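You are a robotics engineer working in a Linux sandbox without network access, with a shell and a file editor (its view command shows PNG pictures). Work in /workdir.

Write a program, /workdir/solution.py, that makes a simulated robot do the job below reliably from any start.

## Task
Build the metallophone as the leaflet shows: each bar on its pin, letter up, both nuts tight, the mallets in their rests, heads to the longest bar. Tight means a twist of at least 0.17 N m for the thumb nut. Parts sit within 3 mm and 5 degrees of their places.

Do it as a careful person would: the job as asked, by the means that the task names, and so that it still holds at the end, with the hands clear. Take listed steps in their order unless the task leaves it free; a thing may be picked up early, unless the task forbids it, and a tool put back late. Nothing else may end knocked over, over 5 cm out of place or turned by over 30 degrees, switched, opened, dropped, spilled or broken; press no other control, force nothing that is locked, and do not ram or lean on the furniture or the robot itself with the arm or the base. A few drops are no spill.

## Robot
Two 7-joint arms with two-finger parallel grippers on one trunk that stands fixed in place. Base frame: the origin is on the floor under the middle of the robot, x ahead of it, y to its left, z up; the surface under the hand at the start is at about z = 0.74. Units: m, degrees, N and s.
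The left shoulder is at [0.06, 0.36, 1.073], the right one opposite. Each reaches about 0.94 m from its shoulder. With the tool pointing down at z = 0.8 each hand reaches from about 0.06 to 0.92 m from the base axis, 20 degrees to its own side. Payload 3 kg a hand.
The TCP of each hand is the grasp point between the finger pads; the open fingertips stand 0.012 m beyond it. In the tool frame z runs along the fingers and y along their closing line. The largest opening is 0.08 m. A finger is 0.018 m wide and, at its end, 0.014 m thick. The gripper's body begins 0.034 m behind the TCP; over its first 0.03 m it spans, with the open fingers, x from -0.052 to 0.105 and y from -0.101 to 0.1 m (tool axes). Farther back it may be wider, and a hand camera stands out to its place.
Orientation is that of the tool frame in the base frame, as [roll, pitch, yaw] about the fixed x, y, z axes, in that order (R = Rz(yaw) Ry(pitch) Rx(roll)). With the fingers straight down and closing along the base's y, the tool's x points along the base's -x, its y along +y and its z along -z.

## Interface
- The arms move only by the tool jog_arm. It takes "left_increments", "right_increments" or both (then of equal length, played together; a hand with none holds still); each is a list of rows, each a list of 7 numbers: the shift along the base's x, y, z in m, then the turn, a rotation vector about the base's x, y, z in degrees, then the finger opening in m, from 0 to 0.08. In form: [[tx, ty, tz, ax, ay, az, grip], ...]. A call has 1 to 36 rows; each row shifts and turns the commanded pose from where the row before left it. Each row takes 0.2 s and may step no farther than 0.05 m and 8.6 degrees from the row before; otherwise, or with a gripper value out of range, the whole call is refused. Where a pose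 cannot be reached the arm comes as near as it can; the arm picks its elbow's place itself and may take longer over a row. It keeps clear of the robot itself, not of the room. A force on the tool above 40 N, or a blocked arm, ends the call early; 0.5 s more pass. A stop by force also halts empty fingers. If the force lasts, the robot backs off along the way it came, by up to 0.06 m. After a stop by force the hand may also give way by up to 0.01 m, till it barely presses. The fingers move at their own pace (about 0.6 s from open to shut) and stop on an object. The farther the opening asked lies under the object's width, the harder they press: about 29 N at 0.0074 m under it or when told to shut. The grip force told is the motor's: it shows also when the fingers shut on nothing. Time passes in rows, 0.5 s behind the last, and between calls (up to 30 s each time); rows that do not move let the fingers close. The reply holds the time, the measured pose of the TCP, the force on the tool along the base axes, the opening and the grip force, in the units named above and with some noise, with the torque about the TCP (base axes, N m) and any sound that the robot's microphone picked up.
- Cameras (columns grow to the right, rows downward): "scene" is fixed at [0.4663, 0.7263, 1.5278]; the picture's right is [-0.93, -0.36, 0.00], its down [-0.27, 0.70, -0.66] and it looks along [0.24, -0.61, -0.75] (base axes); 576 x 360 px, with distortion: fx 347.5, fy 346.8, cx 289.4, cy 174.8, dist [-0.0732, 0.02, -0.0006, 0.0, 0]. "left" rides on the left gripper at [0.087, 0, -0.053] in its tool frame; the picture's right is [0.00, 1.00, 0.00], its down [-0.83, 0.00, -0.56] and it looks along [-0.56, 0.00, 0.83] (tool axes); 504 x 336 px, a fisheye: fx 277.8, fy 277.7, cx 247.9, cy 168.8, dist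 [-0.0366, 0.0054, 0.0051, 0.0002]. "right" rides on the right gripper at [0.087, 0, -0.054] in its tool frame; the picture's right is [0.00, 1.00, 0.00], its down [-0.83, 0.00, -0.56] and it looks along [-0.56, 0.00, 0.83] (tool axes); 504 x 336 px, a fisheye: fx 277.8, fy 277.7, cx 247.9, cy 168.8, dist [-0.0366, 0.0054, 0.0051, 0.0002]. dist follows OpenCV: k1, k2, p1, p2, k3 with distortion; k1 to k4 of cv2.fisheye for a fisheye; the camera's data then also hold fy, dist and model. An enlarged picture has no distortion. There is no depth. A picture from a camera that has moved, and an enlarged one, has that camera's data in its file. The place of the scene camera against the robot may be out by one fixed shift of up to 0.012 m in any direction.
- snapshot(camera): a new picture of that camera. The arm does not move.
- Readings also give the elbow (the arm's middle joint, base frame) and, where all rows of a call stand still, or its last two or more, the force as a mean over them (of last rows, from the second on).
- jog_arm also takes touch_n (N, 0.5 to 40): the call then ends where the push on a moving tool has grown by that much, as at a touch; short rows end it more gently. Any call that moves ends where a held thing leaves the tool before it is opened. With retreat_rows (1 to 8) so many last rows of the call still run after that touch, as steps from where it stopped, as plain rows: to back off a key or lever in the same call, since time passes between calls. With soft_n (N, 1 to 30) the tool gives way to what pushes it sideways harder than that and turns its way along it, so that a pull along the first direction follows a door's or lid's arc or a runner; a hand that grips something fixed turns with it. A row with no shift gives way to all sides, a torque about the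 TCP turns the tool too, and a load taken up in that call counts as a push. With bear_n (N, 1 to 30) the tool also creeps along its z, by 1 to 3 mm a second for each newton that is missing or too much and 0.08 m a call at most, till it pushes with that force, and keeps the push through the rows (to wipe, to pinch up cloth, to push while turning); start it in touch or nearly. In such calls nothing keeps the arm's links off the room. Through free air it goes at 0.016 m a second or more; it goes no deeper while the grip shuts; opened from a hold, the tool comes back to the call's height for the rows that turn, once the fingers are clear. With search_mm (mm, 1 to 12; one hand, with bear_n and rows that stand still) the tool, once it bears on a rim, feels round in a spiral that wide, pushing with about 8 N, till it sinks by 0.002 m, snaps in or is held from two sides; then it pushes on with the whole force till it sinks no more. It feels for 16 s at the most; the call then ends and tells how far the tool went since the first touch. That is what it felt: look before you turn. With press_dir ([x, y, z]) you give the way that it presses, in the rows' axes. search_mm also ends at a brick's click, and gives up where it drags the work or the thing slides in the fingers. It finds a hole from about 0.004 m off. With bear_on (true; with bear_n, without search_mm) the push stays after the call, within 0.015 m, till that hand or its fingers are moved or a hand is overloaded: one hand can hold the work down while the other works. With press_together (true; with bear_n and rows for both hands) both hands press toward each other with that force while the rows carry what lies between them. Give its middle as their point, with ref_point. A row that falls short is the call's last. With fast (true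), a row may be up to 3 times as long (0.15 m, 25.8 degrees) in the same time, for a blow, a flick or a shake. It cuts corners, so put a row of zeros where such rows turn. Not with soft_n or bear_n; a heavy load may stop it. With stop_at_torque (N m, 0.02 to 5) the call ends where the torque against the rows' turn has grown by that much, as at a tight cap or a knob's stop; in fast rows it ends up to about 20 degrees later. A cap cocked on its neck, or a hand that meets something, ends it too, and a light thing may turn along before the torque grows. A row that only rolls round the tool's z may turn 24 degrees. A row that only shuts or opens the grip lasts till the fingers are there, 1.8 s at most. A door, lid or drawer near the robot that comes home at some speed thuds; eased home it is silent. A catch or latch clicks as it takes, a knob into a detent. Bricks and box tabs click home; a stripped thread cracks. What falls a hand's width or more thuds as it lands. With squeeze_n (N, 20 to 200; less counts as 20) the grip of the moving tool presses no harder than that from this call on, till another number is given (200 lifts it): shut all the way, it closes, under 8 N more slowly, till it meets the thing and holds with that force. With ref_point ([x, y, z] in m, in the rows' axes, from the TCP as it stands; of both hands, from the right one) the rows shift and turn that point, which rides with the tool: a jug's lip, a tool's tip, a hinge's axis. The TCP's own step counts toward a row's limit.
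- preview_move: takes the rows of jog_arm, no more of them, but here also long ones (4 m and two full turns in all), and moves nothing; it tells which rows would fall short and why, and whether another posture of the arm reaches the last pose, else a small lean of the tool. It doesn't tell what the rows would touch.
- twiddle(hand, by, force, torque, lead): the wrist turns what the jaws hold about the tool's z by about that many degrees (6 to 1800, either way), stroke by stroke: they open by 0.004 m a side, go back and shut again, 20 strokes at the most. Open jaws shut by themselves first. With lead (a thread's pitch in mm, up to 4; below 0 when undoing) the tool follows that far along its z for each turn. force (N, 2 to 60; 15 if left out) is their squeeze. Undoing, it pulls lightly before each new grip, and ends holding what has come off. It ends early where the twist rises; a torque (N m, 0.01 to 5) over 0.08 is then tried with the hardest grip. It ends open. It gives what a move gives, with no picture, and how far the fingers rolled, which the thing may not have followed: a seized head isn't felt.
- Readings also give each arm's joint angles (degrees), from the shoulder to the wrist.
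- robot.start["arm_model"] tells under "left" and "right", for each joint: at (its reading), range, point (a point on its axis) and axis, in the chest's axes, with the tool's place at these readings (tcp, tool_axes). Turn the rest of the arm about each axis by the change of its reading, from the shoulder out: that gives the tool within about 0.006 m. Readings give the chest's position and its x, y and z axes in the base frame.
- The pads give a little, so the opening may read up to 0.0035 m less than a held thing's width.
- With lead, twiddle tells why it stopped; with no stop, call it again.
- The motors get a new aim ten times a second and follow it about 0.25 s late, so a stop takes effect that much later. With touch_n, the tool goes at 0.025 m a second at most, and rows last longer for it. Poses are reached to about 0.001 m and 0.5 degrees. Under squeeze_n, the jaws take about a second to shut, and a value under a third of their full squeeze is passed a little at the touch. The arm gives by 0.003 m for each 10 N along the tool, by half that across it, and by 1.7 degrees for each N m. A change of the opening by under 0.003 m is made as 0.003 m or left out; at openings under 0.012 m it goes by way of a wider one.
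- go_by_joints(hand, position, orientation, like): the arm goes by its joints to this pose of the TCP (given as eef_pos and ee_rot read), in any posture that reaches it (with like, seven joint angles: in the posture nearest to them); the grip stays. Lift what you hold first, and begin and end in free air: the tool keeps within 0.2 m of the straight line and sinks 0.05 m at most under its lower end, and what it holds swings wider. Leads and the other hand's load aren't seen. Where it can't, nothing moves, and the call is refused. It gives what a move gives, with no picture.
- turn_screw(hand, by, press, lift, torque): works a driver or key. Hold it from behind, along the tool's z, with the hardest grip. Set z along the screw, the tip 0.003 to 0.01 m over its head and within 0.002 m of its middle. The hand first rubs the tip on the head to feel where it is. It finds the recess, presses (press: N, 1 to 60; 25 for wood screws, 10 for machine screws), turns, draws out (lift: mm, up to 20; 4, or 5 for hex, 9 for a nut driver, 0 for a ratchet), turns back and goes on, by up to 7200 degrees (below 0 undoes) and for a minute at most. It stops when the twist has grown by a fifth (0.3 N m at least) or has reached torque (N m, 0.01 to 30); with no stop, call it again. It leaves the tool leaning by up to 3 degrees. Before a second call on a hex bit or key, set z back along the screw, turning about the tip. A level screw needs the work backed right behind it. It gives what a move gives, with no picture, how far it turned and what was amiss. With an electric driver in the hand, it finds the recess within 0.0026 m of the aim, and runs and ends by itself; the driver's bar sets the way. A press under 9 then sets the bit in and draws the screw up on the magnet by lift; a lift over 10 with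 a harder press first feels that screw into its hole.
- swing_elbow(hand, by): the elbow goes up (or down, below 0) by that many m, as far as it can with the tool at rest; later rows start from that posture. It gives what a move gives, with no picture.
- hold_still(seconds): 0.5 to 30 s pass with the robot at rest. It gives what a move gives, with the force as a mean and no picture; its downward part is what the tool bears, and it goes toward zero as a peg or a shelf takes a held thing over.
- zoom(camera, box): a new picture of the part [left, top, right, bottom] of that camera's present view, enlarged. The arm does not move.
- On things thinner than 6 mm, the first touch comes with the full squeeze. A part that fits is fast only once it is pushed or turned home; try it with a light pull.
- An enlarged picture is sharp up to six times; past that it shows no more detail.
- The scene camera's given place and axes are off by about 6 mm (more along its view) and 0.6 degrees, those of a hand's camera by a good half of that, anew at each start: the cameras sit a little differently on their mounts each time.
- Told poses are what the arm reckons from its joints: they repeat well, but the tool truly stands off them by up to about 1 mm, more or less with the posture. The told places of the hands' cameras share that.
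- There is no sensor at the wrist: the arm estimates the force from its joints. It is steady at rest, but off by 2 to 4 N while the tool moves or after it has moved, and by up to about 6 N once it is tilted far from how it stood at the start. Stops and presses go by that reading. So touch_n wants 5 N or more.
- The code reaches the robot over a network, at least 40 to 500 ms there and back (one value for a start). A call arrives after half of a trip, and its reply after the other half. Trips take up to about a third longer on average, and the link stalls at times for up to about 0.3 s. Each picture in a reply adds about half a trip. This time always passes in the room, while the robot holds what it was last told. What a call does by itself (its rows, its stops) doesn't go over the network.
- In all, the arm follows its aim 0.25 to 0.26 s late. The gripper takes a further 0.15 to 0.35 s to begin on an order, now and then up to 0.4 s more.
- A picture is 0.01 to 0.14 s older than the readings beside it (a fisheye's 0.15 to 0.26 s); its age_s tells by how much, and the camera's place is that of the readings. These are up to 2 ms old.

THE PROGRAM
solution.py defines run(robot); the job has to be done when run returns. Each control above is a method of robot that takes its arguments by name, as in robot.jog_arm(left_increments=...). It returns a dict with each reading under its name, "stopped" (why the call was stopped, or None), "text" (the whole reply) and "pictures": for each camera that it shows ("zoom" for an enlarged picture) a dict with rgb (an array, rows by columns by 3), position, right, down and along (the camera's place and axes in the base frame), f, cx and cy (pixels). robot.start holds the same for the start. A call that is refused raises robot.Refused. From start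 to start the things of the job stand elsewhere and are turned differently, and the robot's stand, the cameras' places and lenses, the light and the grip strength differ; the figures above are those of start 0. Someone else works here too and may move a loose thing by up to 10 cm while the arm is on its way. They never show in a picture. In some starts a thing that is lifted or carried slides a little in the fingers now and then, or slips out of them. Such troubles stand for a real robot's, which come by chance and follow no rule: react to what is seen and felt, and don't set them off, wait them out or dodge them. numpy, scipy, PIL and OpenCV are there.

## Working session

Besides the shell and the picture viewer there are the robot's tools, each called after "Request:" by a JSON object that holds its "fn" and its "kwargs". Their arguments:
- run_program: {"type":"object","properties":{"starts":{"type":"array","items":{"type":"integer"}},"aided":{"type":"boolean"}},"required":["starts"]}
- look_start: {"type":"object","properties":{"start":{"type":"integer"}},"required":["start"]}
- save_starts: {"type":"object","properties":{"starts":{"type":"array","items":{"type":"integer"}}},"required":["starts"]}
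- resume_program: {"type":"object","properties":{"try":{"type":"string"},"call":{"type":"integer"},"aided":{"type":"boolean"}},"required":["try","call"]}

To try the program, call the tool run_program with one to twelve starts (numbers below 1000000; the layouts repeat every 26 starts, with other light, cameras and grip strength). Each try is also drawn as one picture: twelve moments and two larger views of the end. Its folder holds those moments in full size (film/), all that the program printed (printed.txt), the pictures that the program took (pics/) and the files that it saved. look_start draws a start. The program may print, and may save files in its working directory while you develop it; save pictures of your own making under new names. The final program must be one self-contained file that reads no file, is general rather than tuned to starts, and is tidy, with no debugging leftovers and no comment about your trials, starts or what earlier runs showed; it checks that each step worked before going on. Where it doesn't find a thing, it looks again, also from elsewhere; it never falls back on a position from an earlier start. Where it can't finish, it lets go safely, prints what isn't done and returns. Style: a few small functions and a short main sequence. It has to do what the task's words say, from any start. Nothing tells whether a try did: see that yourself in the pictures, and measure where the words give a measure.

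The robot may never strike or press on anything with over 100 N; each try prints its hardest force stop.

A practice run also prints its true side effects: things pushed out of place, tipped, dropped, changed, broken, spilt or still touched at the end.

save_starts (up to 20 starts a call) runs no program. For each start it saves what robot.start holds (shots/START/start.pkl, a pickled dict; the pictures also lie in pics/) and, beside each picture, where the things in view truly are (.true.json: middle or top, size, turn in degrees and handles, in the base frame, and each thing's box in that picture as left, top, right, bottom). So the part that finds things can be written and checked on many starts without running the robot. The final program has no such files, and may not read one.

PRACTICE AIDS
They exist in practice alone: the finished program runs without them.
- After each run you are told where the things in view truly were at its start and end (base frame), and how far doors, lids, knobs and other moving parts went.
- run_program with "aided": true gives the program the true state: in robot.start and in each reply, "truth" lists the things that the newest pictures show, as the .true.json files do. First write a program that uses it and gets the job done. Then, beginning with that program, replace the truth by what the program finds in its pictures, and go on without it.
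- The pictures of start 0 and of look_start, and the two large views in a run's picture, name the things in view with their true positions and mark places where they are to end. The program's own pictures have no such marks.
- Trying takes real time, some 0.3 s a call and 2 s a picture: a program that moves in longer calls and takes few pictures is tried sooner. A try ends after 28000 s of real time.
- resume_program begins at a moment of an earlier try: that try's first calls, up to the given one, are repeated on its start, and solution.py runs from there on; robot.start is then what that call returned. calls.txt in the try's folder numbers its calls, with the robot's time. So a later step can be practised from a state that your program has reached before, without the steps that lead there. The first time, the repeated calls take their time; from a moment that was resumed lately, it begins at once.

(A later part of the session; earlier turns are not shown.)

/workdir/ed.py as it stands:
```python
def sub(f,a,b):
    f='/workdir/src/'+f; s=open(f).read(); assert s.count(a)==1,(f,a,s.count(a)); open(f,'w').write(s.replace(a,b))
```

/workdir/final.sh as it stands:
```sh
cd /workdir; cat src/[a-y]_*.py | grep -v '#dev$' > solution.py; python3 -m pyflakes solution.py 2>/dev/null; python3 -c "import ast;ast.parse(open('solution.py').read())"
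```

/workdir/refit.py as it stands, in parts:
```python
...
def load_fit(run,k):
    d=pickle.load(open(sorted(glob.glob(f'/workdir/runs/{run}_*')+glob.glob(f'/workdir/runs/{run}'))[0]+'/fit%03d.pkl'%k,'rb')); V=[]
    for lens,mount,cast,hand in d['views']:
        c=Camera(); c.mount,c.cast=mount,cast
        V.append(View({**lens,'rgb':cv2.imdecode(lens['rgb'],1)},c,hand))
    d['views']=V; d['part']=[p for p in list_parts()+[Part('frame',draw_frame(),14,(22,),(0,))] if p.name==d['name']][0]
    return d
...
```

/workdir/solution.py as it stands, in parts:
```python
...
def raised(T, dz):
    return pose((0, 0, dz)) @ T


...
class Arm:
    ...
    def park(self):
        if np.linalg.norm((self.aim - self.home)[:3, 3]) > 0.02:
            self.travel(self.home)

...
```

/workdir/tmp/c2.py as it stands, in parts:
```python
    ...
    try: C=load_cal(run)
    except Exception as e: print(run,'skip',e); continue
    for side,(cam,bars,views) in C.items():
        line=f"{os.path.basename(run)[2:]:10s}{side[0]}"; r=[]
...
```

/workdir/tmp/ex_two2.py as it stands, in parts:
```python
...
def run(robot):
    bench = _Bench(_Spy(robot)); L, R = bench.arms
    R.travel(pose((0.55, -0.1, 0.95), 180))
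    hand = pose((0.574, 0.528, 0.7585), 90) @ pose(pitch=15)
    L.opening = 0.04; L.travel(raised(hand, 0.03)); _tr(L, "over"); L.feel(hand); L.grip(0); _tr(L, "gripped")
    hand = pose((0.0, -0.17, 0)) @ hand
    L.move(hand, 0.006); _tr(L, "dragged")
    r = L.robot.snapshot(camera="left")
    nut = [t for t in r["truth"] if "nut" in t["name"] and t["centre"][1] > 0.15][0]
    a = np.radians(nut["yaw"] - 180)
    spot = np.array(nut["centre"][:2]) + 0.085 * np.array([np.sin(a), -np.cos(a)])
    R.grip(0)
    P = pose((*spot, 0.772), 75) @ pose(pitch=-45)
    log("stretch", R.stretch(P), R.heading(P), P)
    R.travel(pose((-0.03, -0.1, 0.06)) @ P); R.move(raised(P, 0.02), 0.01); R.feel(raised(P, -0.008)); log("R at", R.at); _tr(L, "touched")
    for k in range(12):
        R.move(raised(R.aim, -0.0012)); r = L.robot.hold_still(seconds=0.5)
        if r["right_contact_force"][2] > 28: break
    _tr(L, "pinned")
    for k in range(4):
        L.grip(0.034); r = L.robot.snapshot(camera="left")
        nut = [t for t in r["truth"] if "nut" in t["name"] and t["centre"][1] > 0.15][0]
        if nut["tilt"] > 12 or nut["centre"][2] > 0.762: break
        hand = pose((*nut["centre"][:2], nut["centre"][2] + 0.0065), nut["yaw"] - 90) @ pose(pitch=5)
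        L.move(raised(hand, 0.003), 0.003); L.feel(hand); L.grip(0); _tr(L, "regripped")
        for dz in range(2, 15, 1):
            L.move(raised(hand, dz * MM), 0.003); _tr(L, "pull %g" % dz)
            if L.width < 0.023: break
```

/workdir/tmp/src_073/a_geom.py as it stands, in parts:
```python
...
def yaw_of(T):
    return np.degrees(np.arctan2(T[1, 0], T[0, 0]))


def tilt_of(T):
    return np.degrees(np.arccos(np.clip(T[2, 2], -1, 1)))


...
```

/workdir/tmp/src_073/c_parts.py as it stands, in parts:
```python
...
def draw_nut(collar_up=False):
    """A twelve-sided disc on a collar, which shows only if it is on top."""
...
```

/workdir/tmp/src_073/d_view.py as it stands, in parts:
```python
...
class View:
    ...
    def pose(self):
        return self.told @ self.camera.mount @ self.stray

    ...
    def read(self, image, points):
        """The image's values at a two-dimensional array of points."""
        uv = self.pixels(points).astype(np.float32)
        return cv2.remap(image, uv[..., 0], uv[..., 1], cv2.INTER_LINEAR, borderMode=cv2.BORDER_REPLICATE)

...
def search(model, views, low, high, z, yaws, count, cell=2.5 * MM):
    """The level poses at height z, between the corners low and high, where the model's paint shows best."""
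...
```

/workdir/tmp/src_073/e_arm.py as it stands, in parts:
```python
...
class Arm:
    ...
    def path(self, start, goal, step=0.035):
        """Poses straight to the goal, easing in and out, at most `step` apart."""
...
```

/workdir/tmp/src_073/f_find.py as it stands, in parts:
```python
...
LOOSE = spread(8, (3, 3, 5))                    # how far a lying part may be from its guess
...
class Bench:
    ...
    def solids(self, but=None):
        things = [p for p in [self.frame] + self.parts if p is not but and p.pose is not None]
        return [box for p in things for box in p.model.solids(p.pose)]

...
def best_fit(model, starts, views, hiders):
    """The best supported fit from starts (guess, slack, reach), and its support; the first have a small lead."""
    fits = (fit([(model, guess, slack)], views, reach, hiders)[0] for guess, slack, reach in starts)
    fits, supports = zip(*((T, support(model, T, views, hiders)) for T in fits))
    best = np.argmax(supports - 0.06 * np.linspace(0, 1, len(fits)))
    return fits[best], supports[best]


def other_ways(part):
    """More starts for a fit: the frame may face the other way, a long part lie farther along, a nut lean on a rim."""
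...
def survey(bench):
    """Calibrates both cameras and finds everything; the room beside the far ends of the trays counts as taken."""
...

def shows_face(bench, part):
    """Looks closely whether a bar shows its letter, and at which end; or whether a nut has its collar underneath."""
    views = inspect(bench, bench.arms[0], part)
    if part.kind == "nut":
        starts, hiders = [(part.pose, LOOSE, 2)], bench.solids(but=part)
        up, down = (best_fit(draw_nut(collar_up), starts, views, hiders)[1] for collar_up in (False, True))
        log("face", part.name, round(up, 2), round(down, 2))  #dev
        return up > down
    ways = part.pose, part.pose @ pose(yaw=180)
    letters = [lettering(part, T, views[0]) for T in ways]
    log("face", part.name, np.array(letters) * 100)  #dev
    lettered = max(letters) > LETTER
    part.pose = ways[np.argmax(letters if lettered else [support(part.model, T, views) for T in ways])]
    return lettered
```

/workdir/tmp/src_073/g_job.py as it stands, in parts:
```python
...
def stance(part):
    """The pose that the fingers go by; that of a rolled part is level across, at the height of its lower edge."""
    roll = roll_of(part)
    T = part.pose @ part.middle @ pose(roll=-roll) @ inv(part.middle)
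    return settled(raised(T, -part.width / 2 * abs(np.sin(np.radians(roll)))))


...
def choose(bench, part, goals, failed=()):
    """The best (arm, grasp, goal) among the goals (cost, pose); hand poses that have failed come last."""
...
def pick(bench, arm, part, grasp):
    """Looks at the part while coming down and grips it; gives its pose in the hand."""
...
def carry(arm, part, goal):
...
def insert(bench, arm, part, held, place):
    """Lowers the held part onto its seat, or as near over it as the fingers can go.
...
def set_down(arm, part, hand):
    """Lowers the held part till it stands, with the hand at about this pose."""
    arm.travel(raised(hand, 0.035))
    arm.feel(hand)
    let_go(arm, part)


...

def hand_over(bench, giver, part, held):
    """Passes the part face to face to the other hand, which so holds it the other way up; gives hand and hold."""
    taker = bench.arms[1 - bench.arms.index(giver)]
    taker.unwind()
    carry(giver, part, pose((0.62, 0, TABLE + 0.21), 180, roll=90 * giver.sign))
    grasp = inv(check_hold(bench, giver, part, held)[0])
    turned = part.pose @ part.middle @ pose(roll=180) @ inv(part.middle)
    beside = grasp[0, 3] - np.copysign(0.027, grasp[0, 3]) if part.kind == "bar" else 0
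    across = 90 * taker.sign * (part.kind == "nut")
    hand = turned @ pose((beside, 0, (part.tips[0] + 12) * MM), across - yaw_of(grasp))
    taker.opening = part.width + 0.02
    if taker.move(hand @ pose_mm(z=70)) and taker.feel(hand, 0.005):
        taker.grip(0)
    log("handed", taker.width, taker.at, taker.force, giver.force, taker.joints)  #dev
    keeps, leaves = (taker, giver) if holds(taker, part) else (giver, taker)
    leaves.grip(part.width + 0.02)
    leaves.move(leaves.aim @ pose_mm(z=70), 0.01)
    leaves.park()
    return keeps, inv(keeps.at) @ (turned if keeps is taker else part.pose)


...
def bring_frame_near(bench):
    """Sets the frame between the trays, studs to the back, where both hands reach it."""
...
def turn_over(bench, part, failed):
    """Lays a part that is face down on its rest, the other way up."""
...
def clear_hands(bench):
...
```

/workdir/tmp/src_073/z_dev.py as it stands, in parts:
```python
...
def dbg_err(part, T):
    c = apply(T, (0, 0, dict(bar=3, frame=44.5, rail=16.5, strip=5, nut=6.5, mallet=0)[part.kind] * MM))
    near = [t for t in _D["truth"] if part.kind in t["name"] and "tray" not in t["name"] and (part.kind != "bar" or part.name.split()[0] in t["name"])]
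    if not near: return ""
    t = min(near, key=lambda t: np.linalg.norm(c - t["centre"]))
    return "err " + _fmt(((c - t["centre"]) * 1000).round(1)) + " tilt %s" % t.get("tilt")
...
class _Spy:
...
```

```bash
cd /workdir && cat > tmp/h5.py <<'E'
import sys; sys.path.insert(0,'/workdir')
from refit import *
import re
cv2.setNumThreads(1)
for run in sorted(glob.glob('runs/04[456]_*')+glob.glob('runs/05[1-6]_*'))[int(sys.argv[1])::2]:
    L=open(run+'/log.txt').read().split('\n')
    for a,b in zip(L,L[1:]):
        m=re.search(r'fit#(\d+) thumb nut.*tilt (\d+)',a)
        if m and ' face ' in b:
            d=load_fit(run[5:],int(m.group(1))); out=[]; part=d['part']; part.pose=d['T']
            starts=[(part.pose, LOOSE, 2), (pose(part.pose[:3, 3], yaw_of(part.pose)), LOOSE, 9), *other_ways(part)]
            for c in (False,True):
                T,s=best_fit(draw_nut(c),starts,d['views'],d['hiders']); out.append('%.2f tilt %2.0f z %.0f'%(s,tilt_of(T),T[2,3]*1000))
            print(run,m.group(1),'tilt',m.group(2),out,flush=True)
E
export OMP_NUM_THREADS=1; (python3 tmp/h5.py 0 > tmp/o0 & python3 tmp/h5.py 1 > tmp/o1; wait); sort tmp/o0 tmp/o1
```

```text
runs/044_start1 164 tilt 0 ['0.94 tilt  0 z 745', '0.72 tilt  0 z 745']
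runs/044_start12 227 tilt 180 ['0.66 tilt  0 z 735', '0.90 tilt  0 z 735']
runs/044_start12 230 tilt 180 ['0.63 tilt 19 z 736', '0.90 tilt  0 z 735']
runs/044_start14 190 tilt 0 ['0.94 tilt  0 z 743', '0.71 tilt  0 z 743']
runs/044_start2 212 tilt 180 ['0.83 tilt  1 z 738', '0.96 tilt  0 z 739']
runs/044_start2 216 tilt 180 ['0.70 tilt  0 z 734', '0.88 tilt  0 z 734']
runs/044_start20 167 tilt 180 ['0.72 tilt  1 z 740', '0.92 tilt  0 z 740']
runs/044_start20 170 tilt 180 ['0.68 tilt 20 z 731', '0.88 tilt  0 z 740']
runs/044_start20 174 tilt 180 ['0.72 tilt  1 z 741', '0.89 tilt  0 z 741']
runs/044_start20 180 tilt 0 ['0.99 tilt  0 z 750', '0.82 tilt 18 z 750']
runs/044_start20 198 tilt 0 ['0.96 tilt  1 z 744', '0.72 tilt  0 z 744']
runs/044_start22 161 tilt 0 ['0.89 tilt  0 z 744', '0.72 tilt  1 z 744']
runs/044_start24 152 tilt 0 ['0.85 tilt  0 z 743', '0.68 tilt  0 z 743']
runs/044_start24 155 tilt 0 ['0.87 tilt  1 z 744', '0.69 tilt  1 z 744']
runs/044_start25 185 tilt 0 ['0.92 tilt  0 z 743', '0.70 tilt  0 z 742']
runs/044_start3 164 tilt 0 ['0.89 tilt  0 z 743', '0.70 tilt  0 z 743']
runs/044_start8 204 tilt 0 ['0.91 tilt  1 z 744', '0.70 tilt  1 z 744']
runs/044_start8 217 tilt 0 ['0.97 tilt  0 z 744', '0.73 tilt  0 z 744']
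runs/045_start49 139 tilt 180 ['0.73 tilt  0 z 741', '0.90 tilt  0 z 741']
runs/045_start49 143 tilt 180 ['0.77 tilt  0 z 740', '0.94 tilt  0 z 741']
runs/045_start49 147 tilt 180 ['0.79 tilt  0 z 740', '0.97 tilt  1 z 740']
runs/045_start49 153 tilt 0 ['1.00 tilt  0 z 749', '0.86 tilt 16 z 751']
runs/045_start53 159 tilt 0 ['0.94 tilt  1 z 745', '0.72 tilt  1 z 745']
runs/046_start1 140 tilt 0 ['0.93 tilt  1 z 744', '0.72 tilt  0 z 744']
runs/046_start14 152 tilt 0 ['0.76 tilt  1 z 744', '0.58 tilt  1 z 744']
runs/046_start20 175 tilt 180 ['0.71 tilt  1 z 741', '0.89 tilt  0 z 741']
runs/046_start20 181 tilt 0 ['0.99 tilt  0 z 750', '0.88 tilt 15 z 752']
runs/046_start20 194 tilt 0 ['0.88 tilt  0 z 744', '0.70 tilt  0 z 743']
runs/046_start22 154 tilt 152 ['0.83 tilt 22 z 732', '0.90 tilt 25 z 736']
runs/046_start24 139 tilt 180 ['0.71 tilt  2 z 739', '0.89 tilt  0 z 739']
runs/046_start24 143 tilt 180 ['0.71 tilt  1 z 739', '0.86 tilt  1 z 739']
runs/046_start24 147 tilt 180 ['0.72 tilt  0 z 738', '0.94 tilt  0 z 738']
runs/046_start24 151 tilt 180 ['0.76 tilt  1 z 738', '0.94 tilt  0 z 738']
runs/046_start24 155 tilt 180 ['0.73 tilt  1 z 740', '0.94 tilt  1 z 740']
runs/046_start24 159 tilt 180 ['0.79 tilt  1 z 738', '0.97 tilt  0 z 738']
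runs/046_start24 163 tilt 180 ['0.76 tilt  1 z 738', '0.92 tilt  0 z 738']
runs/046_start24 167 tilt 180 ['0.77 tilt  0 z 738', '0.96 tilt  0 z 738']
runs/046_start24 170 tilt 180 ['0.71 tilt 17 z 729', '0.91 tilt  0 z 739']
runs/046_start25 176 tilt 0 ['0.92 tilt  0 z 744', '0.72 tilt  0 z 744']
runs/046_start3 174 tilt 0 ['0.90 tilt  1 z 744', '0.69 tilt  0 z 744']
runs/046_start6 213 tilt 0 ['0.87 tilt  1 z 744', '0.73 tilt 16 z 746']
runs/046_start6 230 tilt 0 ['0.93 tilt  1 z 744', '0.70 tilt  1 z 744']
runs/046_start8 191 tilt 0 ['0.90 tilt  1 z 745', '0.68 tilt  1 z 745']
runs/046_start8 204 tilt 0 ['0.97 tilt  0 z 744', '0.75 tilt  1 z 743']
```

```bash
cd /workdir && python3 - <<'E'
from ed import sub
s=open('src/f_find.py').read()
i=s.index('def shows_face'); print(s[i:i+1100])
s=open('src/g_job.py').read()
i=s.index('def hand_over'); print(s[i:i+1500])
E
cat tmp/ex_flip.py; cat tmp/ex_nut.py; for r in 051_start6 052_start14 053_start24 054_start3 055_start24 056_start3 063_start3; do echo $r; tail -2 runs/$r/solution.py | cut -c1-150; head -2 runs/$r/calls.txt; done
```

```text
def shows_face(bench, part):
    """Looks closely whether a bar shows its letter, and at which end; or whether a nut has its collar underneath."""
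    views = inspect(bench, bench.arms[0], part)
    if part.kind == "nut":
        starts, hiders = [(part.pose, LOOSE, 2)], bench.solids(but=part)
        up, down = (best_fit(draw_nut(collar_up), starts, views, hiders)[1] for collar_up in (False, True))
        log("face", part.name, round(up, 2), round(down, 2))  #dev
        return up > down
    ways = part.pose, part.pose @ pose(yaw=180)
    letters = [lettering(part, T, views[0]) for T in ways]
    log("face", part.name, np.array(letters) * 100)  #dev
    lettered = max(letters) > LETTER
    part.pose = ways[np.argmax(letters if lettered else [support(part.model, T, views) for T in ways])]
    return lettered

def hand_over(bench, giver, part, held):
    """Passes the part face to face to the other hand, which so holds it the other way up; gives hand and hold."""
    taker = bench.arms[1 - bench.arms.index(giver)]
    taker.unwind()
    carry(giver, part, pose((0.62, 0, TABLE + 0.21), 180, roll=90 * giver.sign))
    grasp = inv(check_hold(bench, giver, part, held)[0])
    turned = part.pose @ part.middle @ pose(roll=180) @ inv(part.middle)
    beside = grasp[0, 3] - np.copysign(0.027, grasp[0, 3]) if part.kind == "bar" else 0
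    across = 90 * taker.sign * (part.kind == "nut")
    hand = turned @ pose((beside, 0, (part.tips[0] + 12) * MM), across - yaw_of(grasp))
    taker.opening = part.width + 0.02
    if taker.move(hand @ pose_mm(z=70)) and taker.feel(hand, 0.005):
        taker.grip(0)
    log("handed", taker.width, taker.at, taker.force, giver.force, taker.joints)  #dev
    keeps, leaves = (taker, giver) if holds(taker, part) else (giver, taker)
    leaves.grip(part.width + 0.02)
    leaves.move(leaves.aim @ pose_mm(z=70), 0.01)
    leaves.park()
    return keeps, inv(keeps.at) @ (turned if keeps is taker else part.pose)


def in_place(bench, part):
    """Whether the part lies on its seat (on a pin or stud, any miss is a gross one); if so it goes with the frame."""
    seat = bench.frame.pose @ part.seat
    part.pose = min((part.pose @ pose(yaw=turn) for turn in part.turns), key=lambda T: np.linalg.norm(gap(seat, T)[3:]))
    off = gap(seat, part.pose) / spread(1, 1)
    log
_rest0 = dbg_restore
def dbg_restore(robot, path):
    b = _rest0(robot, path)
    for a in b.arms: a.note(robot.start); a.aim = a.at
    p = b.bars[5]; a = b.arms[1]
    a.move(raised(a.aim, 0.04), 0.01); locate(b, a, p)
    return b
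def fit_all(bench, parts):
    install(bench, parts[5]); raise Unfinished("dev stop")
_i2 = install
def install(bench, part):
    if part.kind == "nut":
        part.face_up = False; log("upright:", shows_face(bench, part)); turn_over(bench, part, [])
    _i2(bench, part)
def fit_all(bench, parts):
    if parts[0].kind == "mallet": raise Unfinished("dev stop")
051_start6
    log("END real", round(time.time() - _D["t0"]))
NAME='red bar'
1 2.6 s jog_arm
2 3.5 s jog_arm
052_start14
    log("END real", round(time.time() - _D["t0"]))
NAME='yellow bar'
1 2.7 s jog_arm
2 3.5 s jog_arm
053_start24
    log("END real", round(time.time() - _D["t0"]))
NAME='white bar'
1 2.5 s jog_arm
2 3.5 s jog_arm
054_start3
    log("END real", round(time.time() - _D["t0"]))
NAME='keeper strip'
1 3.8 s jog_arm
2 4.6 s jog_arm
055_start24
    log("END real", round(time.time() - _D["t0"]))
NAME='white bar'
1 2.5 s jog_arm
2 3.5 s jog_arm
056_start3
    log("END real", round(time.time() - _D["t0"]))
NAME='keeper strip'
1 3.8 s jog_arm
2 4.6 s jog_arm
063_start3
    log("END real", round(time.time() - _D["t0"]))
NAME='keeper strip'
1 3.8 s jog_arm
2 4.6 s jog_arm
```

```bash
cd /workdir && python3 - <<'E'
from ed import sub
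sub('f_find.py','''        starts, hiders = [(part.pose, LOOSE, 2)], bench.solids(but=part)
        up, down = (best_fit(draw_nut(collar_up), starts, views, hiders)[1] for collar_up in (False, True))
        log("face", part.name, round(up, 2), round(down, 2))  #dev
        return up > down
''','''        starts = [(part.pose, LOOSE, 2), (pose(part.pose[:3, 3], yaw_of(part.pose)), LOOSE, 9), *other_ways(part)]
        fits = [best_fit(draw_nut(collar_up), starts, views, bench.solids(but=part)) for collar_up in (False, True)]
        collar_up = int(fits[1][1] > fits[0][1])
        part.model, part.pose = draw_nut(collar_up), fits[collar_up][0]
        log("face", part.name, round(fits[0][1], 2), round(fits[1][1], 2), part.pose, dbg_err(part, part.pose))  #dev
        return not collar_up
''')
sub('g_job.py','''    leaves.park()
    return keeps,''','''    leaves.park()
    if keeps is taker and part.kind == "nut":
        part.model = draw_nut()
    return keeps,''')
E
sh mk.sh; cat >> solution.py <<'E'

def run(robot):
    bench = _Bench(_Spy(robot))
    try:
        survey(bench); bring_frame_near(bench)
        for nut in bench.nuts:
            for k in range(4):
                nut.face_up = False
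                up = shows_face(bench, nut); log("upright:", up)
                if k == 3: break
                turn_over(bench, nut, [])
                if k == 0: nut.model = draw_nut()
            arm, grasp, _ = choose(bench, nut, [(0, stance(nut))])
            if nut is bench.nuts[0]:
                held = pick(bench, arm, nut, grasp); carry(arm, nut, raised(arm.aim, 0.05))
                set_down(arm, nut, pose((0.66, 0.3 + bench.frame.pose[1, 3] - 0.12, 0.0), 0) @ pose((0, 0, 0.762), yaw_of(arm.aim))); nut.pose = None
                break
    except Exception as e:
        import traceback; traceback.print_exc()
    clear_hands(bench)
E
python3 - <<'E'
s=open('/workdir/solution.py').read()
i=s.index('            arm, grasp, _ = choose(bench, nut, [(0, stance(nut))])'); j=s.index('    except Exception as e:\n        import traceback')
s=s[:i]+'            break\n'+s[j:]
s=s.replace('for k in range(4):\n                nut.face_up = False','for k in range(5):\n                nut.face_up = False').replace('if k == 3: break','if k == 4: break').replace('                if k == 0: nut.model = draw_nut()\n','')
open('/workdir/solution.py','w').write(s)
E
tail -18 solution.py
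```

```text
        Bench = lambda r: dbg_restore(r, RESUME); survey = bring_frame_near = lambda b: None
    else: Bench = lambda r: _Bench(_Spy(r))
    _run(robot); log("END real", round(time.time() - _D["t0"]))

def run(robot):
    bench = _Bench(_Spy(robot))
    try:
        survey(bench); bring_frame_near(bench)
        for nut in bench.nuts:
            for k in range(5):
                nut.face_up = False
                up = shows_face(bench, nut); log("upright:", up)
                if k == 4: break
                turn_over(bench, nut, [])
            break
    except Exception as e:
        import traceback; traceback.print_exc()
    clear_hands(bench)
```

Request:
{"fn": "run_program", "kwargs": {"starts": [20,24,2], "aided": true}}

```text
start 20: the program ran to its end; ended at 566 s after 245 calls; force stops 0; side effects: none; picture: runs/077_start20/film.png
truly, at the start (base frame, m): metallophone frame middle [0.803, 0.082, 0.784], turned -91.0 degrees; pin rail middle [0.765, 0.438, 0.77], turned 0.0 degrees; keeper strip middle [0.763, -0.273, 0.759], turned 2.0 degrees; red tone bar middle [0.852, -0.159, 0.757], turned -88.0 degrees; orange tone bar middle [0.672, 0.385, 0.757], turned -90.0 degrees; yellow tone bar middle [0.857, 0.327, 0.757], turned -90.0 degrees; green tone bar middle [0.669, -0.223, 0.757], turned -88.0 degrees; teal tone bar middle [0.857, 0.385, 0.757], turned -90.0 degrees; blue tone bar middle [0.667, -0.165, 0.757], turned -88.0 degrees; purple tone bar middle [0.672, 0.327, 0.757], turned -90.0 degrees; white tone bar middle [0.854, -0.217, 0.757], turned -88.0 degrees; mallet middle [0.765, 0.484, 0.758], turned 180.0 degrees; mallet middle [0.765, -0.319, 0.758], turned -178.0 degrees; thumb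 nut middle [0.608, 0.481, 0.751], turned -180.0 degrees; thumb nut middle [0.608, -0.322, 0.751], turned -178.0 degrees; keeper tray middle [0.762, -0.238, 0.749], turned -88.0 degrees
truly, at the end (base frame, m): metallophone frame middle [0.68, 0.084, 0.784], turned -90.0 degrees; pin rail middle [0.765, 0.438, 0.77], turned 0.0 degrees; keeper strip middle [0.763, -0.273, 0.759], turned 2.0 degrees; red tone bar middle [0.852, -0.159, 0.757], turned -88.0 degrees; orange tone bar middle [0.673, 0.385, 0.757], turned -90.0 degrees; yellow tone bar middle [0.858, 0.327, 0.757], turned -90.0 degrees; green tone bar middle [0.669, -0.223, 0.757], turned -88.0 degrees; teal tone bar middle [0.858, 0.385, 0.757], turned -90.0 degrees; blue tone bar middle [0.667, -0.165, 0.757], turned -88.0 degrees; purple tone bar middle [0.673, 0.327, 0.757], turned -90.0 degrees; white tone bar middle [0.854, -0.217, 0.757], turned -88.0 degrees; mallet middle [0.765, -0.319, 0.758], turned -178.0 degrees; thumb nut middle [0.616, -0.036, 0.757], turned 82.0 degrees; thumb nut middle [0.608, -0.322, 0.751], turned -178.0 degrees; pin rail tray middle [0.765, 0.403, 0.749], turned -90.0 degrees; teal t-shirt middle [0.972, 0.632, 0.788], its own corners (two of the hem, then the upper outer ends) [[0.981, 0.538, 0.747], [0.953, 0.642, 0.746], [1.102, 0.551, 0.756], [0.913, 0.563, 0.745]], the middle of its top edge [1.005, 0.742, 0.749], 12% lying open

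start 24: the program ran to its end; ended at 547 s after 230 calls; force stops 0; side effects: none; picture: runs/077_start24/film.png
truly, at the start (base frame, m): metallophone frame middle [0.774, -0.041, 0.784], turned -180.0 degrees; pin rail middle [0.765, 0.388, 0.77], turned 0.0 degrees; keeper strip middle [0.748, -0.338, 0.759], turned 1.0 degrees; red tone bar middle [0.839, -0.225, 0.757], turned -89.0 degrees; orange tone bar middle [0.672, 0.335, 0.757], turned -90.0 degrees; yellow tone bar middle [0.857, 0.277, 0.757], turned -90.0 degrees; green tone bar middle [0.655, -0.286, 0.757], turned -89.0 degrees; teal tone bar middle [0.857, 0.335, 0.757], turned -90.0 degrees; blue tone bar middle [0.654, -0.228, 0.757], turned -89.0 degrees; purple tone bar middle [0.672, 0.277, 0.757], turned -90.0 degrees; white tone bar middle [0.84, -0.283, 0.757], turned -89.0 degrees; mallet middle [0.765, 0.434, 0.758], turned 180.0 degrees; mallet middle [0.749, -0.383, 0.758], turned -179.0 degrees; thumb nut middle [0.608, 0.431, 0.751], turned -180.0 degrees; thumb nut middle [0.592, -0.383, 0.751], turned -179.0 degrees; keeper tray middle [0.748, -0.303, 0.749], turned -89.0 degrees
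truly, at the end (base frame, m): metallophone frame middle [0.68, 0.025, 0.784], turned -90.0 degrees; pin rail middle [0.765, 0.388, 0.77], turned 0.0 degrees; keeper strip middle [0.748, -0.338, 0.759], turned 1.0 degrees; red tone bar middle [0.839, -0.225, 0.757], turned -89.0 degrees; orange tone bar middle [0.672, 0.335, 0.757], turned -90.0 degrees; yellow tone bar middle [0.857, 0.277, 0.757], turned -90.0 degrees; green tone bar middle [0.655, -0.286, 0.757], turned -89.0 degrees; teal tone bar middle [0.857, 0.335, 0.757], turned -90.0 degrees; blue tone bar middle [0.654, -0.228, 0.757], turned -89.0 degrees; purple tone bar middle [0.672, 0.277, 0.757], turned -90.0 degrees; white tone bar middle [0.84, -0.283, 0.757], turned -89.0 degrees; mallet middle [0.765, 0.434, 0.758], turned 180.0 degrees; mallet middle [0.749, -0.383, 0.758], turned -179.0 degrees; thumb nut middle [0.615, -0.096, 0.757], turned -6.0 degrees; thumb nut middle [0.592, -0.383, 0.751], turned -179.0 degrees; pin rail tray middle [0.765, 0.353, 0.749], turned -90.0 degrees
Trying the thumb nut again: it slipped out on the way.

start 2: the program ran to its end; ended at 513 s after 238 calls; force stops 0; side effects: none; picture: runs/077_start2/film.png
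truly, at the start (base frame, m): metallophone frame middle [0.758, 0.021, 0.784], turned -167.0 degrees; pin rail middle [0.765, 0.388, 0.77], turned 0.0 degrees; keeper strip middle [0.76, -0.328, 0.759], turned 1.0 degrees; red tone bar middle [0.851, -0.216, 0.757], turned -89.0 degrees; orange tone bar middle [0.672, 0.335, 0.757], turned -90.0 degrees; yellow tone bar middle [0.857, 0.277, 0.757], turned -90.0 degrees; green tone bar middle [0.667, -0.277, 0.757], turned -89.0 degrees; teal tone bar middle [0.857, 0.335, 0.757], turned -90.0 degrees; blue tone bar middle [0.665, -0.219, 0.757], turned -89.0 degrees; purple tone bar middle [0.672, 0.277, 0.757], turned -90.0 degrees; white tone bar middle [0.852, -0.274, 0.757], turned -89.0 degrees; mallet middle [0.765, 0.434, 0.758], turned 180.0 degrees; mallet middle [0.761, -0.374, 0.758], turned -179.0 degrees; thumb nut middle [0.608, 0.431, 0.751], turned -180.0 degrees; thumb nut middle [0.604, -0.374, 0.751], turned -179.0 degrees; pin rail tray middle [0.765, 0.353, 0.749], turned -90.0 degrees
truly, at the end (base frame, m): metallophone frame middle [0.68, 0.031, 0.784], turned -90.0 degrees; pin rail middle [0.765, 0.388, 0.77], turned 0.0 degrees; keeper strip middle [0.76, -0.328, 0.759], turned 1.0 degrees; red tone bar middle [0.851, -0.216, 0.757], turned -89.0 degrees; orange tone bar middle [0.673, 0.335, 0.757], turned -90.0 degrees; yellow tone bar middle [0.858, 0.277, 0.757], turned -90.0 degrees; green tone bar middle [0.667, -0.277, 0.757], turned -89.0 degrees; teal tone bar middle [0.858, 0.335, 0.757], turned -90.0 degrees; blue tone bar middle [0.665, -0.219, 0.757], turned -89.0 degrees; purple tone bar middle [0.673, 0.277, 0.757], turned -90.0 degrees; white tone bar middle [0.852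, -0.274, 0.757], turned -89.0 degrees; mallet middle [0.765, 0.434, 0.758], turned 180.0 degrees; mallet middle [0.761, -0.374, 0.758], turned -179.0 degrees; thumb nut middle [0.607, -0.087, 0.757], turned 67.0 degrees; thumb nut middle [0.604, -0.374, 0.751], turned -179.0 degrees; pin rail tray middle [0.765, 0.353, 0.749], turned -90.0 degrees
Trying the thumb nut again: it isn't in the fingers.
```

```bash
cd /workdir && cp tmp/final_073.py solution.py; for s in 20 24 2; do echo == $s; grep -E "face|upright|MISHAP|handed|STOP|nut" runs/077_start$s/log.txt | grep -v -E "held|round|choose" | cut -c1-190 | tail -n +3; done
```

```text
== 20
79 t190   fit#6 thumb nut 0.91 [608.8 480.7 744.9|-0.3 -0.1 0.0] d (0.8 0.2 0.6 -0.2 -0 0) err (0.8 -0.3 0.4) tilt 0
79 t190 face thumb nut 0.92 0.7 [608.8 480.7 744.9|-0.4 -0.1 0.0] err (0.8 -0.3 0.4) tilt 0
79 t190 upright: True
83 t196   fit#7 thumb nut 0.97 [608.5 480.4 744.6|-0.6 -0.0 -0.0] d (-0.3 -0.3 -0.3 -0.3 0 -0) err (0.5 -0.6 0.1) tilt 0
86 t202   fit#8 thumb nut 0.98 [608.4 480.6 745.1|-0.1 -0.2 0.0] d (-0.1 0.2 0.4 0.6 -0.2 -0) err (0.4 -0.4 0.6) tilt 0
99 t223   fit#9 thumb nut 1.0 [619.8 -14.8 949.8|-80.9 89.7 9.0] d (0.3 -0.1 -0.1 0.1 0.3 0) err (-0.2 -0.3 -0.2) tilt 90
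102 t237 handed 0.0242 [619.6 -13.2 950.0|-99.9 -89.5 -170.0] (3.1 1 -0.6) (-0.8 2.2 -0.6) [-6.8 36.4 25.1 111.4 93.5 70.4 32.0]
112 t262   fit#10 thumb nut 0.74 [615.3 -37.6 786.8|-0.0 0.0 89.9] d (0 0.2 2.2 -0 -0 -0) err (0.3 -0.6 -2.7) tilt 180
121 t283   fit#12 thumb nut 0.77 [616.1 -37.0 746.8|0.4 -0.1 89.9] d (0.4 -1 -2.9 0.4 -0.1 0) err (0.2 -0 -3.7) tilt 180
121 t283 face thumb nut 0.73 0.98 [616.6 -37.0 746.0|0.3 -0.2 89.9] err (0.7 -0.1 -4.5) tilt 180
121 t283 upright: False
125 t292   fit#13 thumb nut 0.99 [616.4 -37.0 747.1|0.1 -0.6 89.9] d (0 0.3 1.1 -0.2 -0.3 0) err (0.4 -0.1 -3.4) tilt 180
128 t298   fit#14 thumb nut 0.98 [616.2 -37.6 746.4|0.1 -0.2 89.9] d (-0.6 0.2 -0.7 0 0.4 -0) err (0.2 -0.6 -4.1) tilt 180
141 t319   fit#15 thumb nut 0.88 [620.2 -19.5 950.0|90.3 -0.3 179.9] d (0 -0.3 0.5 0.1 -0 -0) err (0.2 -4 0) tilt 90
144 t334 handed 0.0242 [620.1 -17.7 950.0|34.5 -89.5 55.2] (2 1.6 -0.8) (-1.2 0.8 -0.3) [-6.8 35.7 24.6 112.0 93.5 70.3 32.8]
151 t350   fit#16 thumb nut 0.92 [616.3 -35.9 785.2|-0.3 -0.1 -90.1] d (-0.6 0.2 0.8 -0.2 -0.2 0) err (0.3 0.1 0.7) tilt 0
160 t372   fit#18 thumb nut 0.99 [616.8 -36.8 749.6|0.3 0.1 -90.1] d (0.4 0.8 0.1 0.3 0.1 0) err (0.7 -0.8 -0.9) tilt 0
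160 t372 face thumb nut 0.99 0.77 [616.8 -36.8 749.5|0.4 0.2 -90.1] err (0.8 -0.8 -1) tilt 0
160 t372 upright: True
165 t387   fit#19 thumb nut 0.92 [616.3 -35.9 750.2|0.4 0.2 -90.1] d (-1 -0.5 0.7 -0.1 -0.1 -0) err (0.3 0.1 -0.3) tilt 0
168 t393   fit#20 thumb nut 0.96 [615.9 -36.0 751.2|0.0 -0.1 -90.1] d (0.1 -0.5 1 -0.3 -0.3 -0) err (-0.1 0.1 0.7) tilt 0
181 t412   fit#21 thumb nut 0.97 [619.4 16.3 949.9|-89.5 59.7 -179.3] d (-0.1 -0 -1 -0 -0.1 -0) err (1.4 0.8 -0.1) tilt 90
184 t426 handed 0.0226 [618.9 14.3 950.0|-106.8 -89.4 16.9] (-3.3 1.2 1.3) (1.4 2.1 -2) [-36.8 57.4 62.3 112.7 69.5 44.9 36.4]
194 t452   fit#22 thumb nut 0.73 [616.6 -37.6 783.7|-0.2 -0.9 -90.1] d (0.8 0.5 -0.4 -0.2 -1.1 0) err (0.6 -0.5 -3.8) tilt 180
202 t464   fit#24 thumb nut 0.75 [616.4 -36.3 747.7|-0.3 -0.5 -90.1] d (-0.1 0.4 -2.1 -0.3 -0.5 0) err (0.5 -0.3 -2.8) tilt 180
202 t464 face thumb nut 0.75 0.9 [616.4 -36.5 747.4|-0.4 -0.4 -90.1] err (0.4 -0.4 -3.1) tilt 180
202 t464 upright: False
207 t480   fit#25 thumb nut 0.99 [616.5 -35.8 746.5|-0.1 -0.2 -90.1] d (-0.6 0.2 -0.9 0.3 0.2 -0) err (0.6 0.2 -4) tilt 180
210 t486   fit#26 thumb nut 0.98 [616.3 -35.8 747.2|-0.1 -0.0 -90.1] d (0 -0.3 0.6 -0.1 0.2 0) err (0.3 0.2 -3.3) tilt 180
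223 t505   fit#27 thumb nut 0.94 [619.8 16.1 949.9|-90.1 60.2 179.9] d (-0.1 -0 -0.3 -0 -0.1 -0) err (0.8 3.6 -0.1) tilt 90
226 t520 handed 0.0238 [619.6 13.8 949.7|138.0 -89.9 132.0] (-2.4 1.7 1.6) (2.4 1.8 -2.1) [-38.7 60.9 65.1 112.8 65.3 41.8 37.3]
236 t545   fit#28 thumb nut 0.99 [616.1 -37.1 780.1|-0.1 -0.3 -90.2] d (0.6 0.5 -4.2 -0.2 -0.5 0) err (0.1 -1 -0.4) tilt 0
244 t557   fit#30 thumb nut 0.95 [616.0 -36.5 750.9|-0.4 -0.5 -90.3] d (-0.1 0.4 1.5 -0.4 -0.5 -0) err (0.1 -0.4 0.4) tilt 0
244 t557 face thumb nut 0.94 0.76 [616.0 -36.5 750.9|-0.6 -0.7 -90.3] err (0.1 -0.4 0.4) tilt 0
244 t557 upright: True
== 24
79 t201   fit#6 thumb nut 0.92 [607.3 431.7 743.9|-0.0 -0.1 0.0] d (-0.1 1.1 -0.1 -0 -0.1 -0) err (-0.7 0.7 -0.6) tilt 0
79 t201 face thumb nut 0.92 0.71 [607.3 431.7 743.9|-0.0 -0.1 0.0] err (-0.7 0.7 -0.6) tilt 0
79 t201 upright: True
83 t210   fit#7 thumb nut 0.96 [607.5 431.5 744.4|-0.8 -0.0 -0.0] d (0.2 -0.2 0.5 -0.8 0.1 0) err (-0.5 0.6 -0.1) tilt 0
86 t217   fit#8 thumb nut 0.96 [607.5 431.2 743.9|-1.0 -0.0 -0.0] d (0 -0.3 -0.5 -0.2 0 0) err (-0.5 0.4 -0.6) tilt 0
99 t240   fit#9 thumb nut 0.96 [620.0 -13.6 948.9|-148.4 89.6 -58.2] d (0.7 -0 1.2 0 0.5 0) err (1 -0.1 -1.1) tilt 90
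102 t255 handed 0.0241 [619.5 -12.1 948.2|-42.9 -89.5 133.3] (0.2 -1.6 0.3) (1.5 2 2.1) [-4.3 35.9 22.4 111.2 94.1 71.3 32.4]
110 t276   fit#10 thumb nut 0.71 [619.0 -96.0 785.6|0.4 -0.2 90.5] d (-1.3 -1.1 1.5 0.4 -0.3 -0) err (0 -0 -2.9) tilt 179
119 t298   fit#12 thumb nut 0.75 [617.4 -95.3 745.8|0.3 -0.1 90.6] d (-0.1 0.6 -4 0.3 -0.1 0) err (-0.6 0.7 -4.7) tilt 180
119 t298 face thumb nut 0.7 0.97 [617.7 -95.3 745.2|0.2 -0.2 90.6] err (-0.2 0.7 -5.3) tilt 180
119 t298 upright: False
123 t308   fit#13 thumb nut 1.0 [617.5 -95.4 745.6|0.3 0.1 90.6] d (-0.1 0.3 0.4 0.1 0.3 -0) err (-0.5 0.6 -4.9) tilt 180
126 t315   fit#14 thumb nut 0.98 [617.6 -95.4 745.7|0.3 0.1 90.6] d (-0 -0.1 0.2 -0 0 0) err (-0.4 0.6 -4.8) tilt 180
136 t330 MISHAP thumb nut it slipped out on the way
143 t340 recognise thumb nut 0.94 [589.8 -95.6 745.9|1.3 -0.1 -0.0] err (-0.3 0.3 -4.6) tilt 180
146 t343   fit#16 thumb nut 0.99 [589.8 -96.0 745.7|0.3 0.4 0.0] d (0.1 -0.4 -0.1 -1 0.6 0) err (-0.1 -0 -4.8) tilt 180
146 t343 face thumb nut 0.74 0.97 [589.8 -96.1 745.7|-0.2 0.4 0.0] err (-0.1 -0.1 -4.8) tilt 180
146 t343 upright: False
150 t349   fit#17 thumb nut 0.96 [590.0 -95.9 745.5|-0.2 0.3 0.0] d (0.2 0.2 -0.2 0 -0.1 -0) err (0 0.1 -5) tilt 180
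153 t356   fit#18 thumb nut 0.96 [590.1 -95.6 745.8|0.0 0.2 0.0] d (0.1 0.3 0.3 0.2 -0.1 -0) err (0.2 0.4 -4.7) tilt 180
167 t380   fit#19 thumb nut 0.89 [620.1 -16.3 949.9|-115.2 89.8 -25.4] d (0.5 0 0.5 -0 0.5 -0) err (1.1 -3.8 -1.1) tilt 90
170 t394 handed 0.0241 [619.7 -14.5 950.1|-61.6 -89.4 151.4] (3.1 -1.7 0.2) (-0.1 -0.2 0.5) [-3.7 35.3 21.4 111.7 94.9 71.8 32.1]
178 t416   fit#20 thumb nut 1.0 [615.6 -95.5 784.4|0.1 0.2 90.3] d (0.1 -0.4 0.4 0.1 0.3 -0) err (0.6 0.5 -0.1) tilt 1
187 t438   fit#22 thumb nut 1.0 [615.6 -95.4 748.3|-0.5 0.1 90.5] d (-0.2 -0.8 -0.5 -0.5 0.1 -0) err (0.5 0.6 -2.2) tilt 0
187 t438 face thumb nut 1.0 0.79 [615.7 -95.4 748.1|-0.7 0.1 90.5] err (0.6 0.6 -2.4) tilt 0
187 t438 upright: True
192 t454   fit#23 thumb nut 0.99 [616.2 -94.8 749.9|-0.5 0.1 90.5] d (0.6 -0.6 1.8 0.2 -0 -0) err (1.2 1.2 -0.6) tilt 0
195 t461   fit#24 thumb nut 0.98 [615.7 -95.2 750.9|0.1 0.1 90.5] d (-0.3 0.5 1 0.6 0.1 -0) err (0.7 0.8 0.4) tilt 0
208 t482   fit#25 thumb nut 1.0 [620.0 16.1 949.9|89.2 -60.0 1.0] d (0.1 0.1 -0.5 0 0.2 -0) err (2.1 0.6 -0.1) tilt 89
211 t497 handed 0.0224 [620.0 13.9 949.8|160.7 -89.8 109.6] (1.8 3.1 1.3) (1.4 -2.4 -0.1) [-24.2 44.4 45.8 111.7 83.6 58.5 32.4]
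221 t524   fit#26 thumb nut 0.71 [614.5 -94.8 783.6|-0.2 -0.0 90.8] d (0 0.1 -0 -0 0.1 0) err (0.5 1.2 -3.9) tilt 179
229 t537   fit#28 thumb nut 0.75 [614.8 -95.7 746.8|0.3 0.6 90.5] d (-0.6 0.3 -1.6 0.3 0.6 -0) err (-0.2 0.4 -3.7) tilt 180
229 t537 face thumb nut 0.74 0.9 [614.6 -95.9 746.3|0.8 0.7 90.5] err (-0.3 0.2 -4.2) tilt 180
229 t537 upright: False
== 2
79 t188   fit#6 thumb nut 0.9 [607.9 431.7 745.6|-0.6 0.0 0.0] d (0.1 -0.1 1.3 -0.6 -0 0) err (-0.1 0.8 1.1) tilt 0
79 t188 face thumb nut 0.9 0.72 [607.9 431.7 745.7|-0.5 -0.0 0.0] err (-0.1 0.8 1.2) tilt 0
79 t188 upright: True
83 t194   fit#7 thumb nut 0.94 [608.1 431.3 745.2|-0.8 0.1 -0.0] d (0.2 -0.4 -0.5 -0.2 0.1 -0) err (0.1 0.4 0.7) tilt 0
86 t200   fit#8 thumb nut 0.95 [607.9 431.0 744.6|-1.0 0.0 -0.0] d (-0.1 -0.3 -0.6 -0.3 -0 -0) err (-0.1 0.1 0.1) tilt 0
99 t221   fit#9 thumb nut 0.99 [619.7 -12.8 949.5|37.1 89.7 127.0] d (0.2 -0.1 1.7 0.1 0.1 0) err (-0.3 1.7 -0.5) tilt 89
102 t234 handed 0.0241 [619.9 -10.9 949.0|122.7 -89.5 -32.7] (3.2 -3.5 -0.2) (-0.9 -0.3 2.6) [-7.1 36.8 25.7 111.3 93.6 70.1 32.7]
110 t254   fit#10 thumb nut 0.67 [617.1 -90.1 786.5|-0.1 -0.0 90.1] d (0 0.3 2 -0.1 -0 -0) err (0 0.9 -3) tilt 180
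119 t275   fit#12 thumb nut 0.77 [616.9 -89.8 746.7|-0.3 -0.1 90.1] d (0.6 0.2 -3.2 -0.3 -0.1 -0) err (-0.1 1.2 -3.8) tilt 180
119 t275 face thumb nut 0.76 0.95 [616.9 -89.8 746.6|0.0 -0.1 90.1] err (-0.1 1.2 -3.9) tilt 180
119 t275 upright: False
124 t291   fit#13 thumb nut 0.92 [616.4 -90.8 747.5|-0.2 -0.1 90.1] d (-1 0.5 0.9 -0.2 0 0) err (-0.6 0.2 -3) tilt 180
127 t297   fit#14 thumb nut 0.99 [616.4 -91.4 748.6|0.0 0.4 90.1] d (-0.6 0.1 1.1 0.2 0.5 0) err (-0.6 -0.3 -1.9) tilt 180
141 t317   fit#15 thumb nut 0.95 [620.4 16.2 949.7|89.9 -29.6 0.2] d (0.1 0 0.6 -0 0.1 0) err (-0.6 1.7 -0.3) tilt 90
144 t330 handed 0.0226 [620.4 14.6 949.3|-93.6 -89.4 3.8] (-0.4 -0.7 3.9) (4.3 -3.5 -0.7) [2.0 34.5 14.9 111.6 97.5 75.0 33.4]
154 t356   fit#16 thumb nut 0.77 [615.0 -87.5 785.2|0.3 0.9 89.5] d (0.2 -0 0.7 0.2 1.1 0) err (5 2.6 3.7) tilt 4
162 t368   fit#18 thumb nut 0.95 [610.9 -89.8 751.7|0.6 0.4 89.6] d (-2.4 4.1 2.4 0.6 0.4 0) err (0 1.3 1.2) tilt 0
162 t368 face thumb nut 0.95 0.76 [610.8 -89.9 751.6|1.0 0.7 89.6] err (-0.1 1.2 1.1) tilt 0
162 t368 upright: True
166 t376   fit#19 thumb nut 0.99 [610.5 -90.3 750.4|0.6 0.7 89.6] d (-0.4 0.3 -1.1 -0.4 -0 -0) err (-0.5 0.8 -0.1) tilt 0
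169 t382   fit#20 thumb nut 0.99 [610.6 -90.2 750.6|0.2 0.3 89.6] d (0.1 -0.1 0.2 -0.4 -0.4 -0) err (-0.3 0.9 0.1) tilt 0
182 t403   fit#21 thumb nut 1.0 [619.8 -13.4 949.2|89.9 0.2 179.8] d (-0.1 -0.5 1.7 0.1 -0.3 0) err (-0.1 2.1 -0.8) tilt 90
185 t417 handed 0.0226 [620.1 -11.6 949.1|-67.6 -89.9 157.2] (3.8 -3.6 0.2) (-1 -1.4 4.6) [-23.6 44.2 45.4 111.6 84.1 58.2 32.2]
192 t434   fit#22 thumb nut 0.55 [614.7 -87.3 787.7|0.2 0.2 -89.9] d (-0.1 -0.1 2.4 -0 0.1 0) err (0.6 -0.4 -3.8) tilt 180
201 t455   fit#24 thumb nut 0.72 [614.5 -86.8 746.4|-0.3 0.2 -90.1] d (-1.2 -0.5 -3.7 -0.3 0.2 0) err (0.5 1.2 -4.1) tilt 180
201 t455 face thumb nut 0.72 0.99 [614.6 -86.8 746.2|-0.5 0.3 -90.1] err (0.7 1.2 -4.3) tilt 180
201 t455 upright: False
205 t464   fit#25 thumb nut 0.98 [614.3 -86.6 746.9|-0.4 0.6 -90.1] d (-0.2 -0.3 0.8 0.1 0.4 0) err (0.4 1.3 -3.6) tilt 180
208 t470   fit#26 thumb nut 0.98 [614.2 -86.2 747.3|-0.2 0.7 -90.1] d (-0.4 -0.2 0.4 0.2 0 0) err (0.2 1.7 -3.2) tilt 180
217 t482 MISHAP thumb nut it isn't in the fingers
225 t491 recognise thumb nut 0.91 [611.4 -94.6 732.8|-1.3 -1.2 0.0] err (4.3 -7.5 -17.7) tilt 180
228 t494   fit#28 thumb nut 0.0 [611.4 -94.6 732.8|-1.3 -1.2 0.0] d (0 -0 0 0 0 0) err (4.3 -7.5 -17.7) tilt 180
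234 t501 recognise thumb nut 0.99 [607.0 -85.1 748.4|1.2 1.0 0.0] err (0.1 1.7 -2.1) tilt 180
237 t504   fit#30 thumb nut 0.94 [606.9 -85.8 747.1|1.1 0.6 0.0] d (-0.1 -0.7 -1.2 -0.1 -0.3 0) err (-0 1.1 -3.4) tilt 180
237 t504 face thumb nut 0.79 0.94 [607.0 -85.9 747.0|1.1 0.5 0.0] err (0 1 -3.5) tilt 180
237 t504 upright: False
```

```bash
cd /workdir && sh final.sh && awk 'length>120' solution.py && diff tmp/final_073.py solution.py; python3 -m pyflakes solution.py; cp solution.py tmp/final_078.py; rm -rf tmp/src_078; cp -r src tmp/src_078
```

```text
171,172c171,174
<         shows = view.shows(place, 6) & (np.sum(self.rows[:, 7:10] @ R * sight, 1) <= 0)
<         outline = np.sum(self.rows[:, 10:13] @ R * sight, 1) >= 0
---
>         face, beyond = (np.sum(self.rows[:, i:i + 3] @ R * sight, 1) for i in (7, 10))
>         outline = beyond >= 0
>         distinct = np.maximum(face, beyond) < -0.25     # the inner edge of a face seen edge-on merges with the outline
>         shows = view.shows(place, 6) & np.where(outline, face <= 0, distinct)
962,964c964,968
<         starts, hiders = [(part.pose, LOOSE, 2)], bench.solids(but=part)
<         up, down = (best_fit(draw_nut(collar_up), starts, views, hiders)[1] for collar_up in (False, True))
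<         return up > down
---
>         starts = [(part.pose, LOOSE, 2), (pose(part.pose[:3, 3], yaw_of(part.pose)), LOOSE, 9), *other_ways(part)]
>         fits = [best_fit(draw_nut(collar_up), starts, views, bench.solids(but=part)) for collar_up in (False, True)]
>         collar_up = int(fits[1][1] > fits[0][1])
>         part.model, part.pose = draw_nut(collar_up), fits[collar_up][0]
>         return not collar_up
1258a1263,1264
>     if keeps is taker and part.kind == "nut":
>         part.model = draw_nut()
python3.13: No module named pyflakes
```

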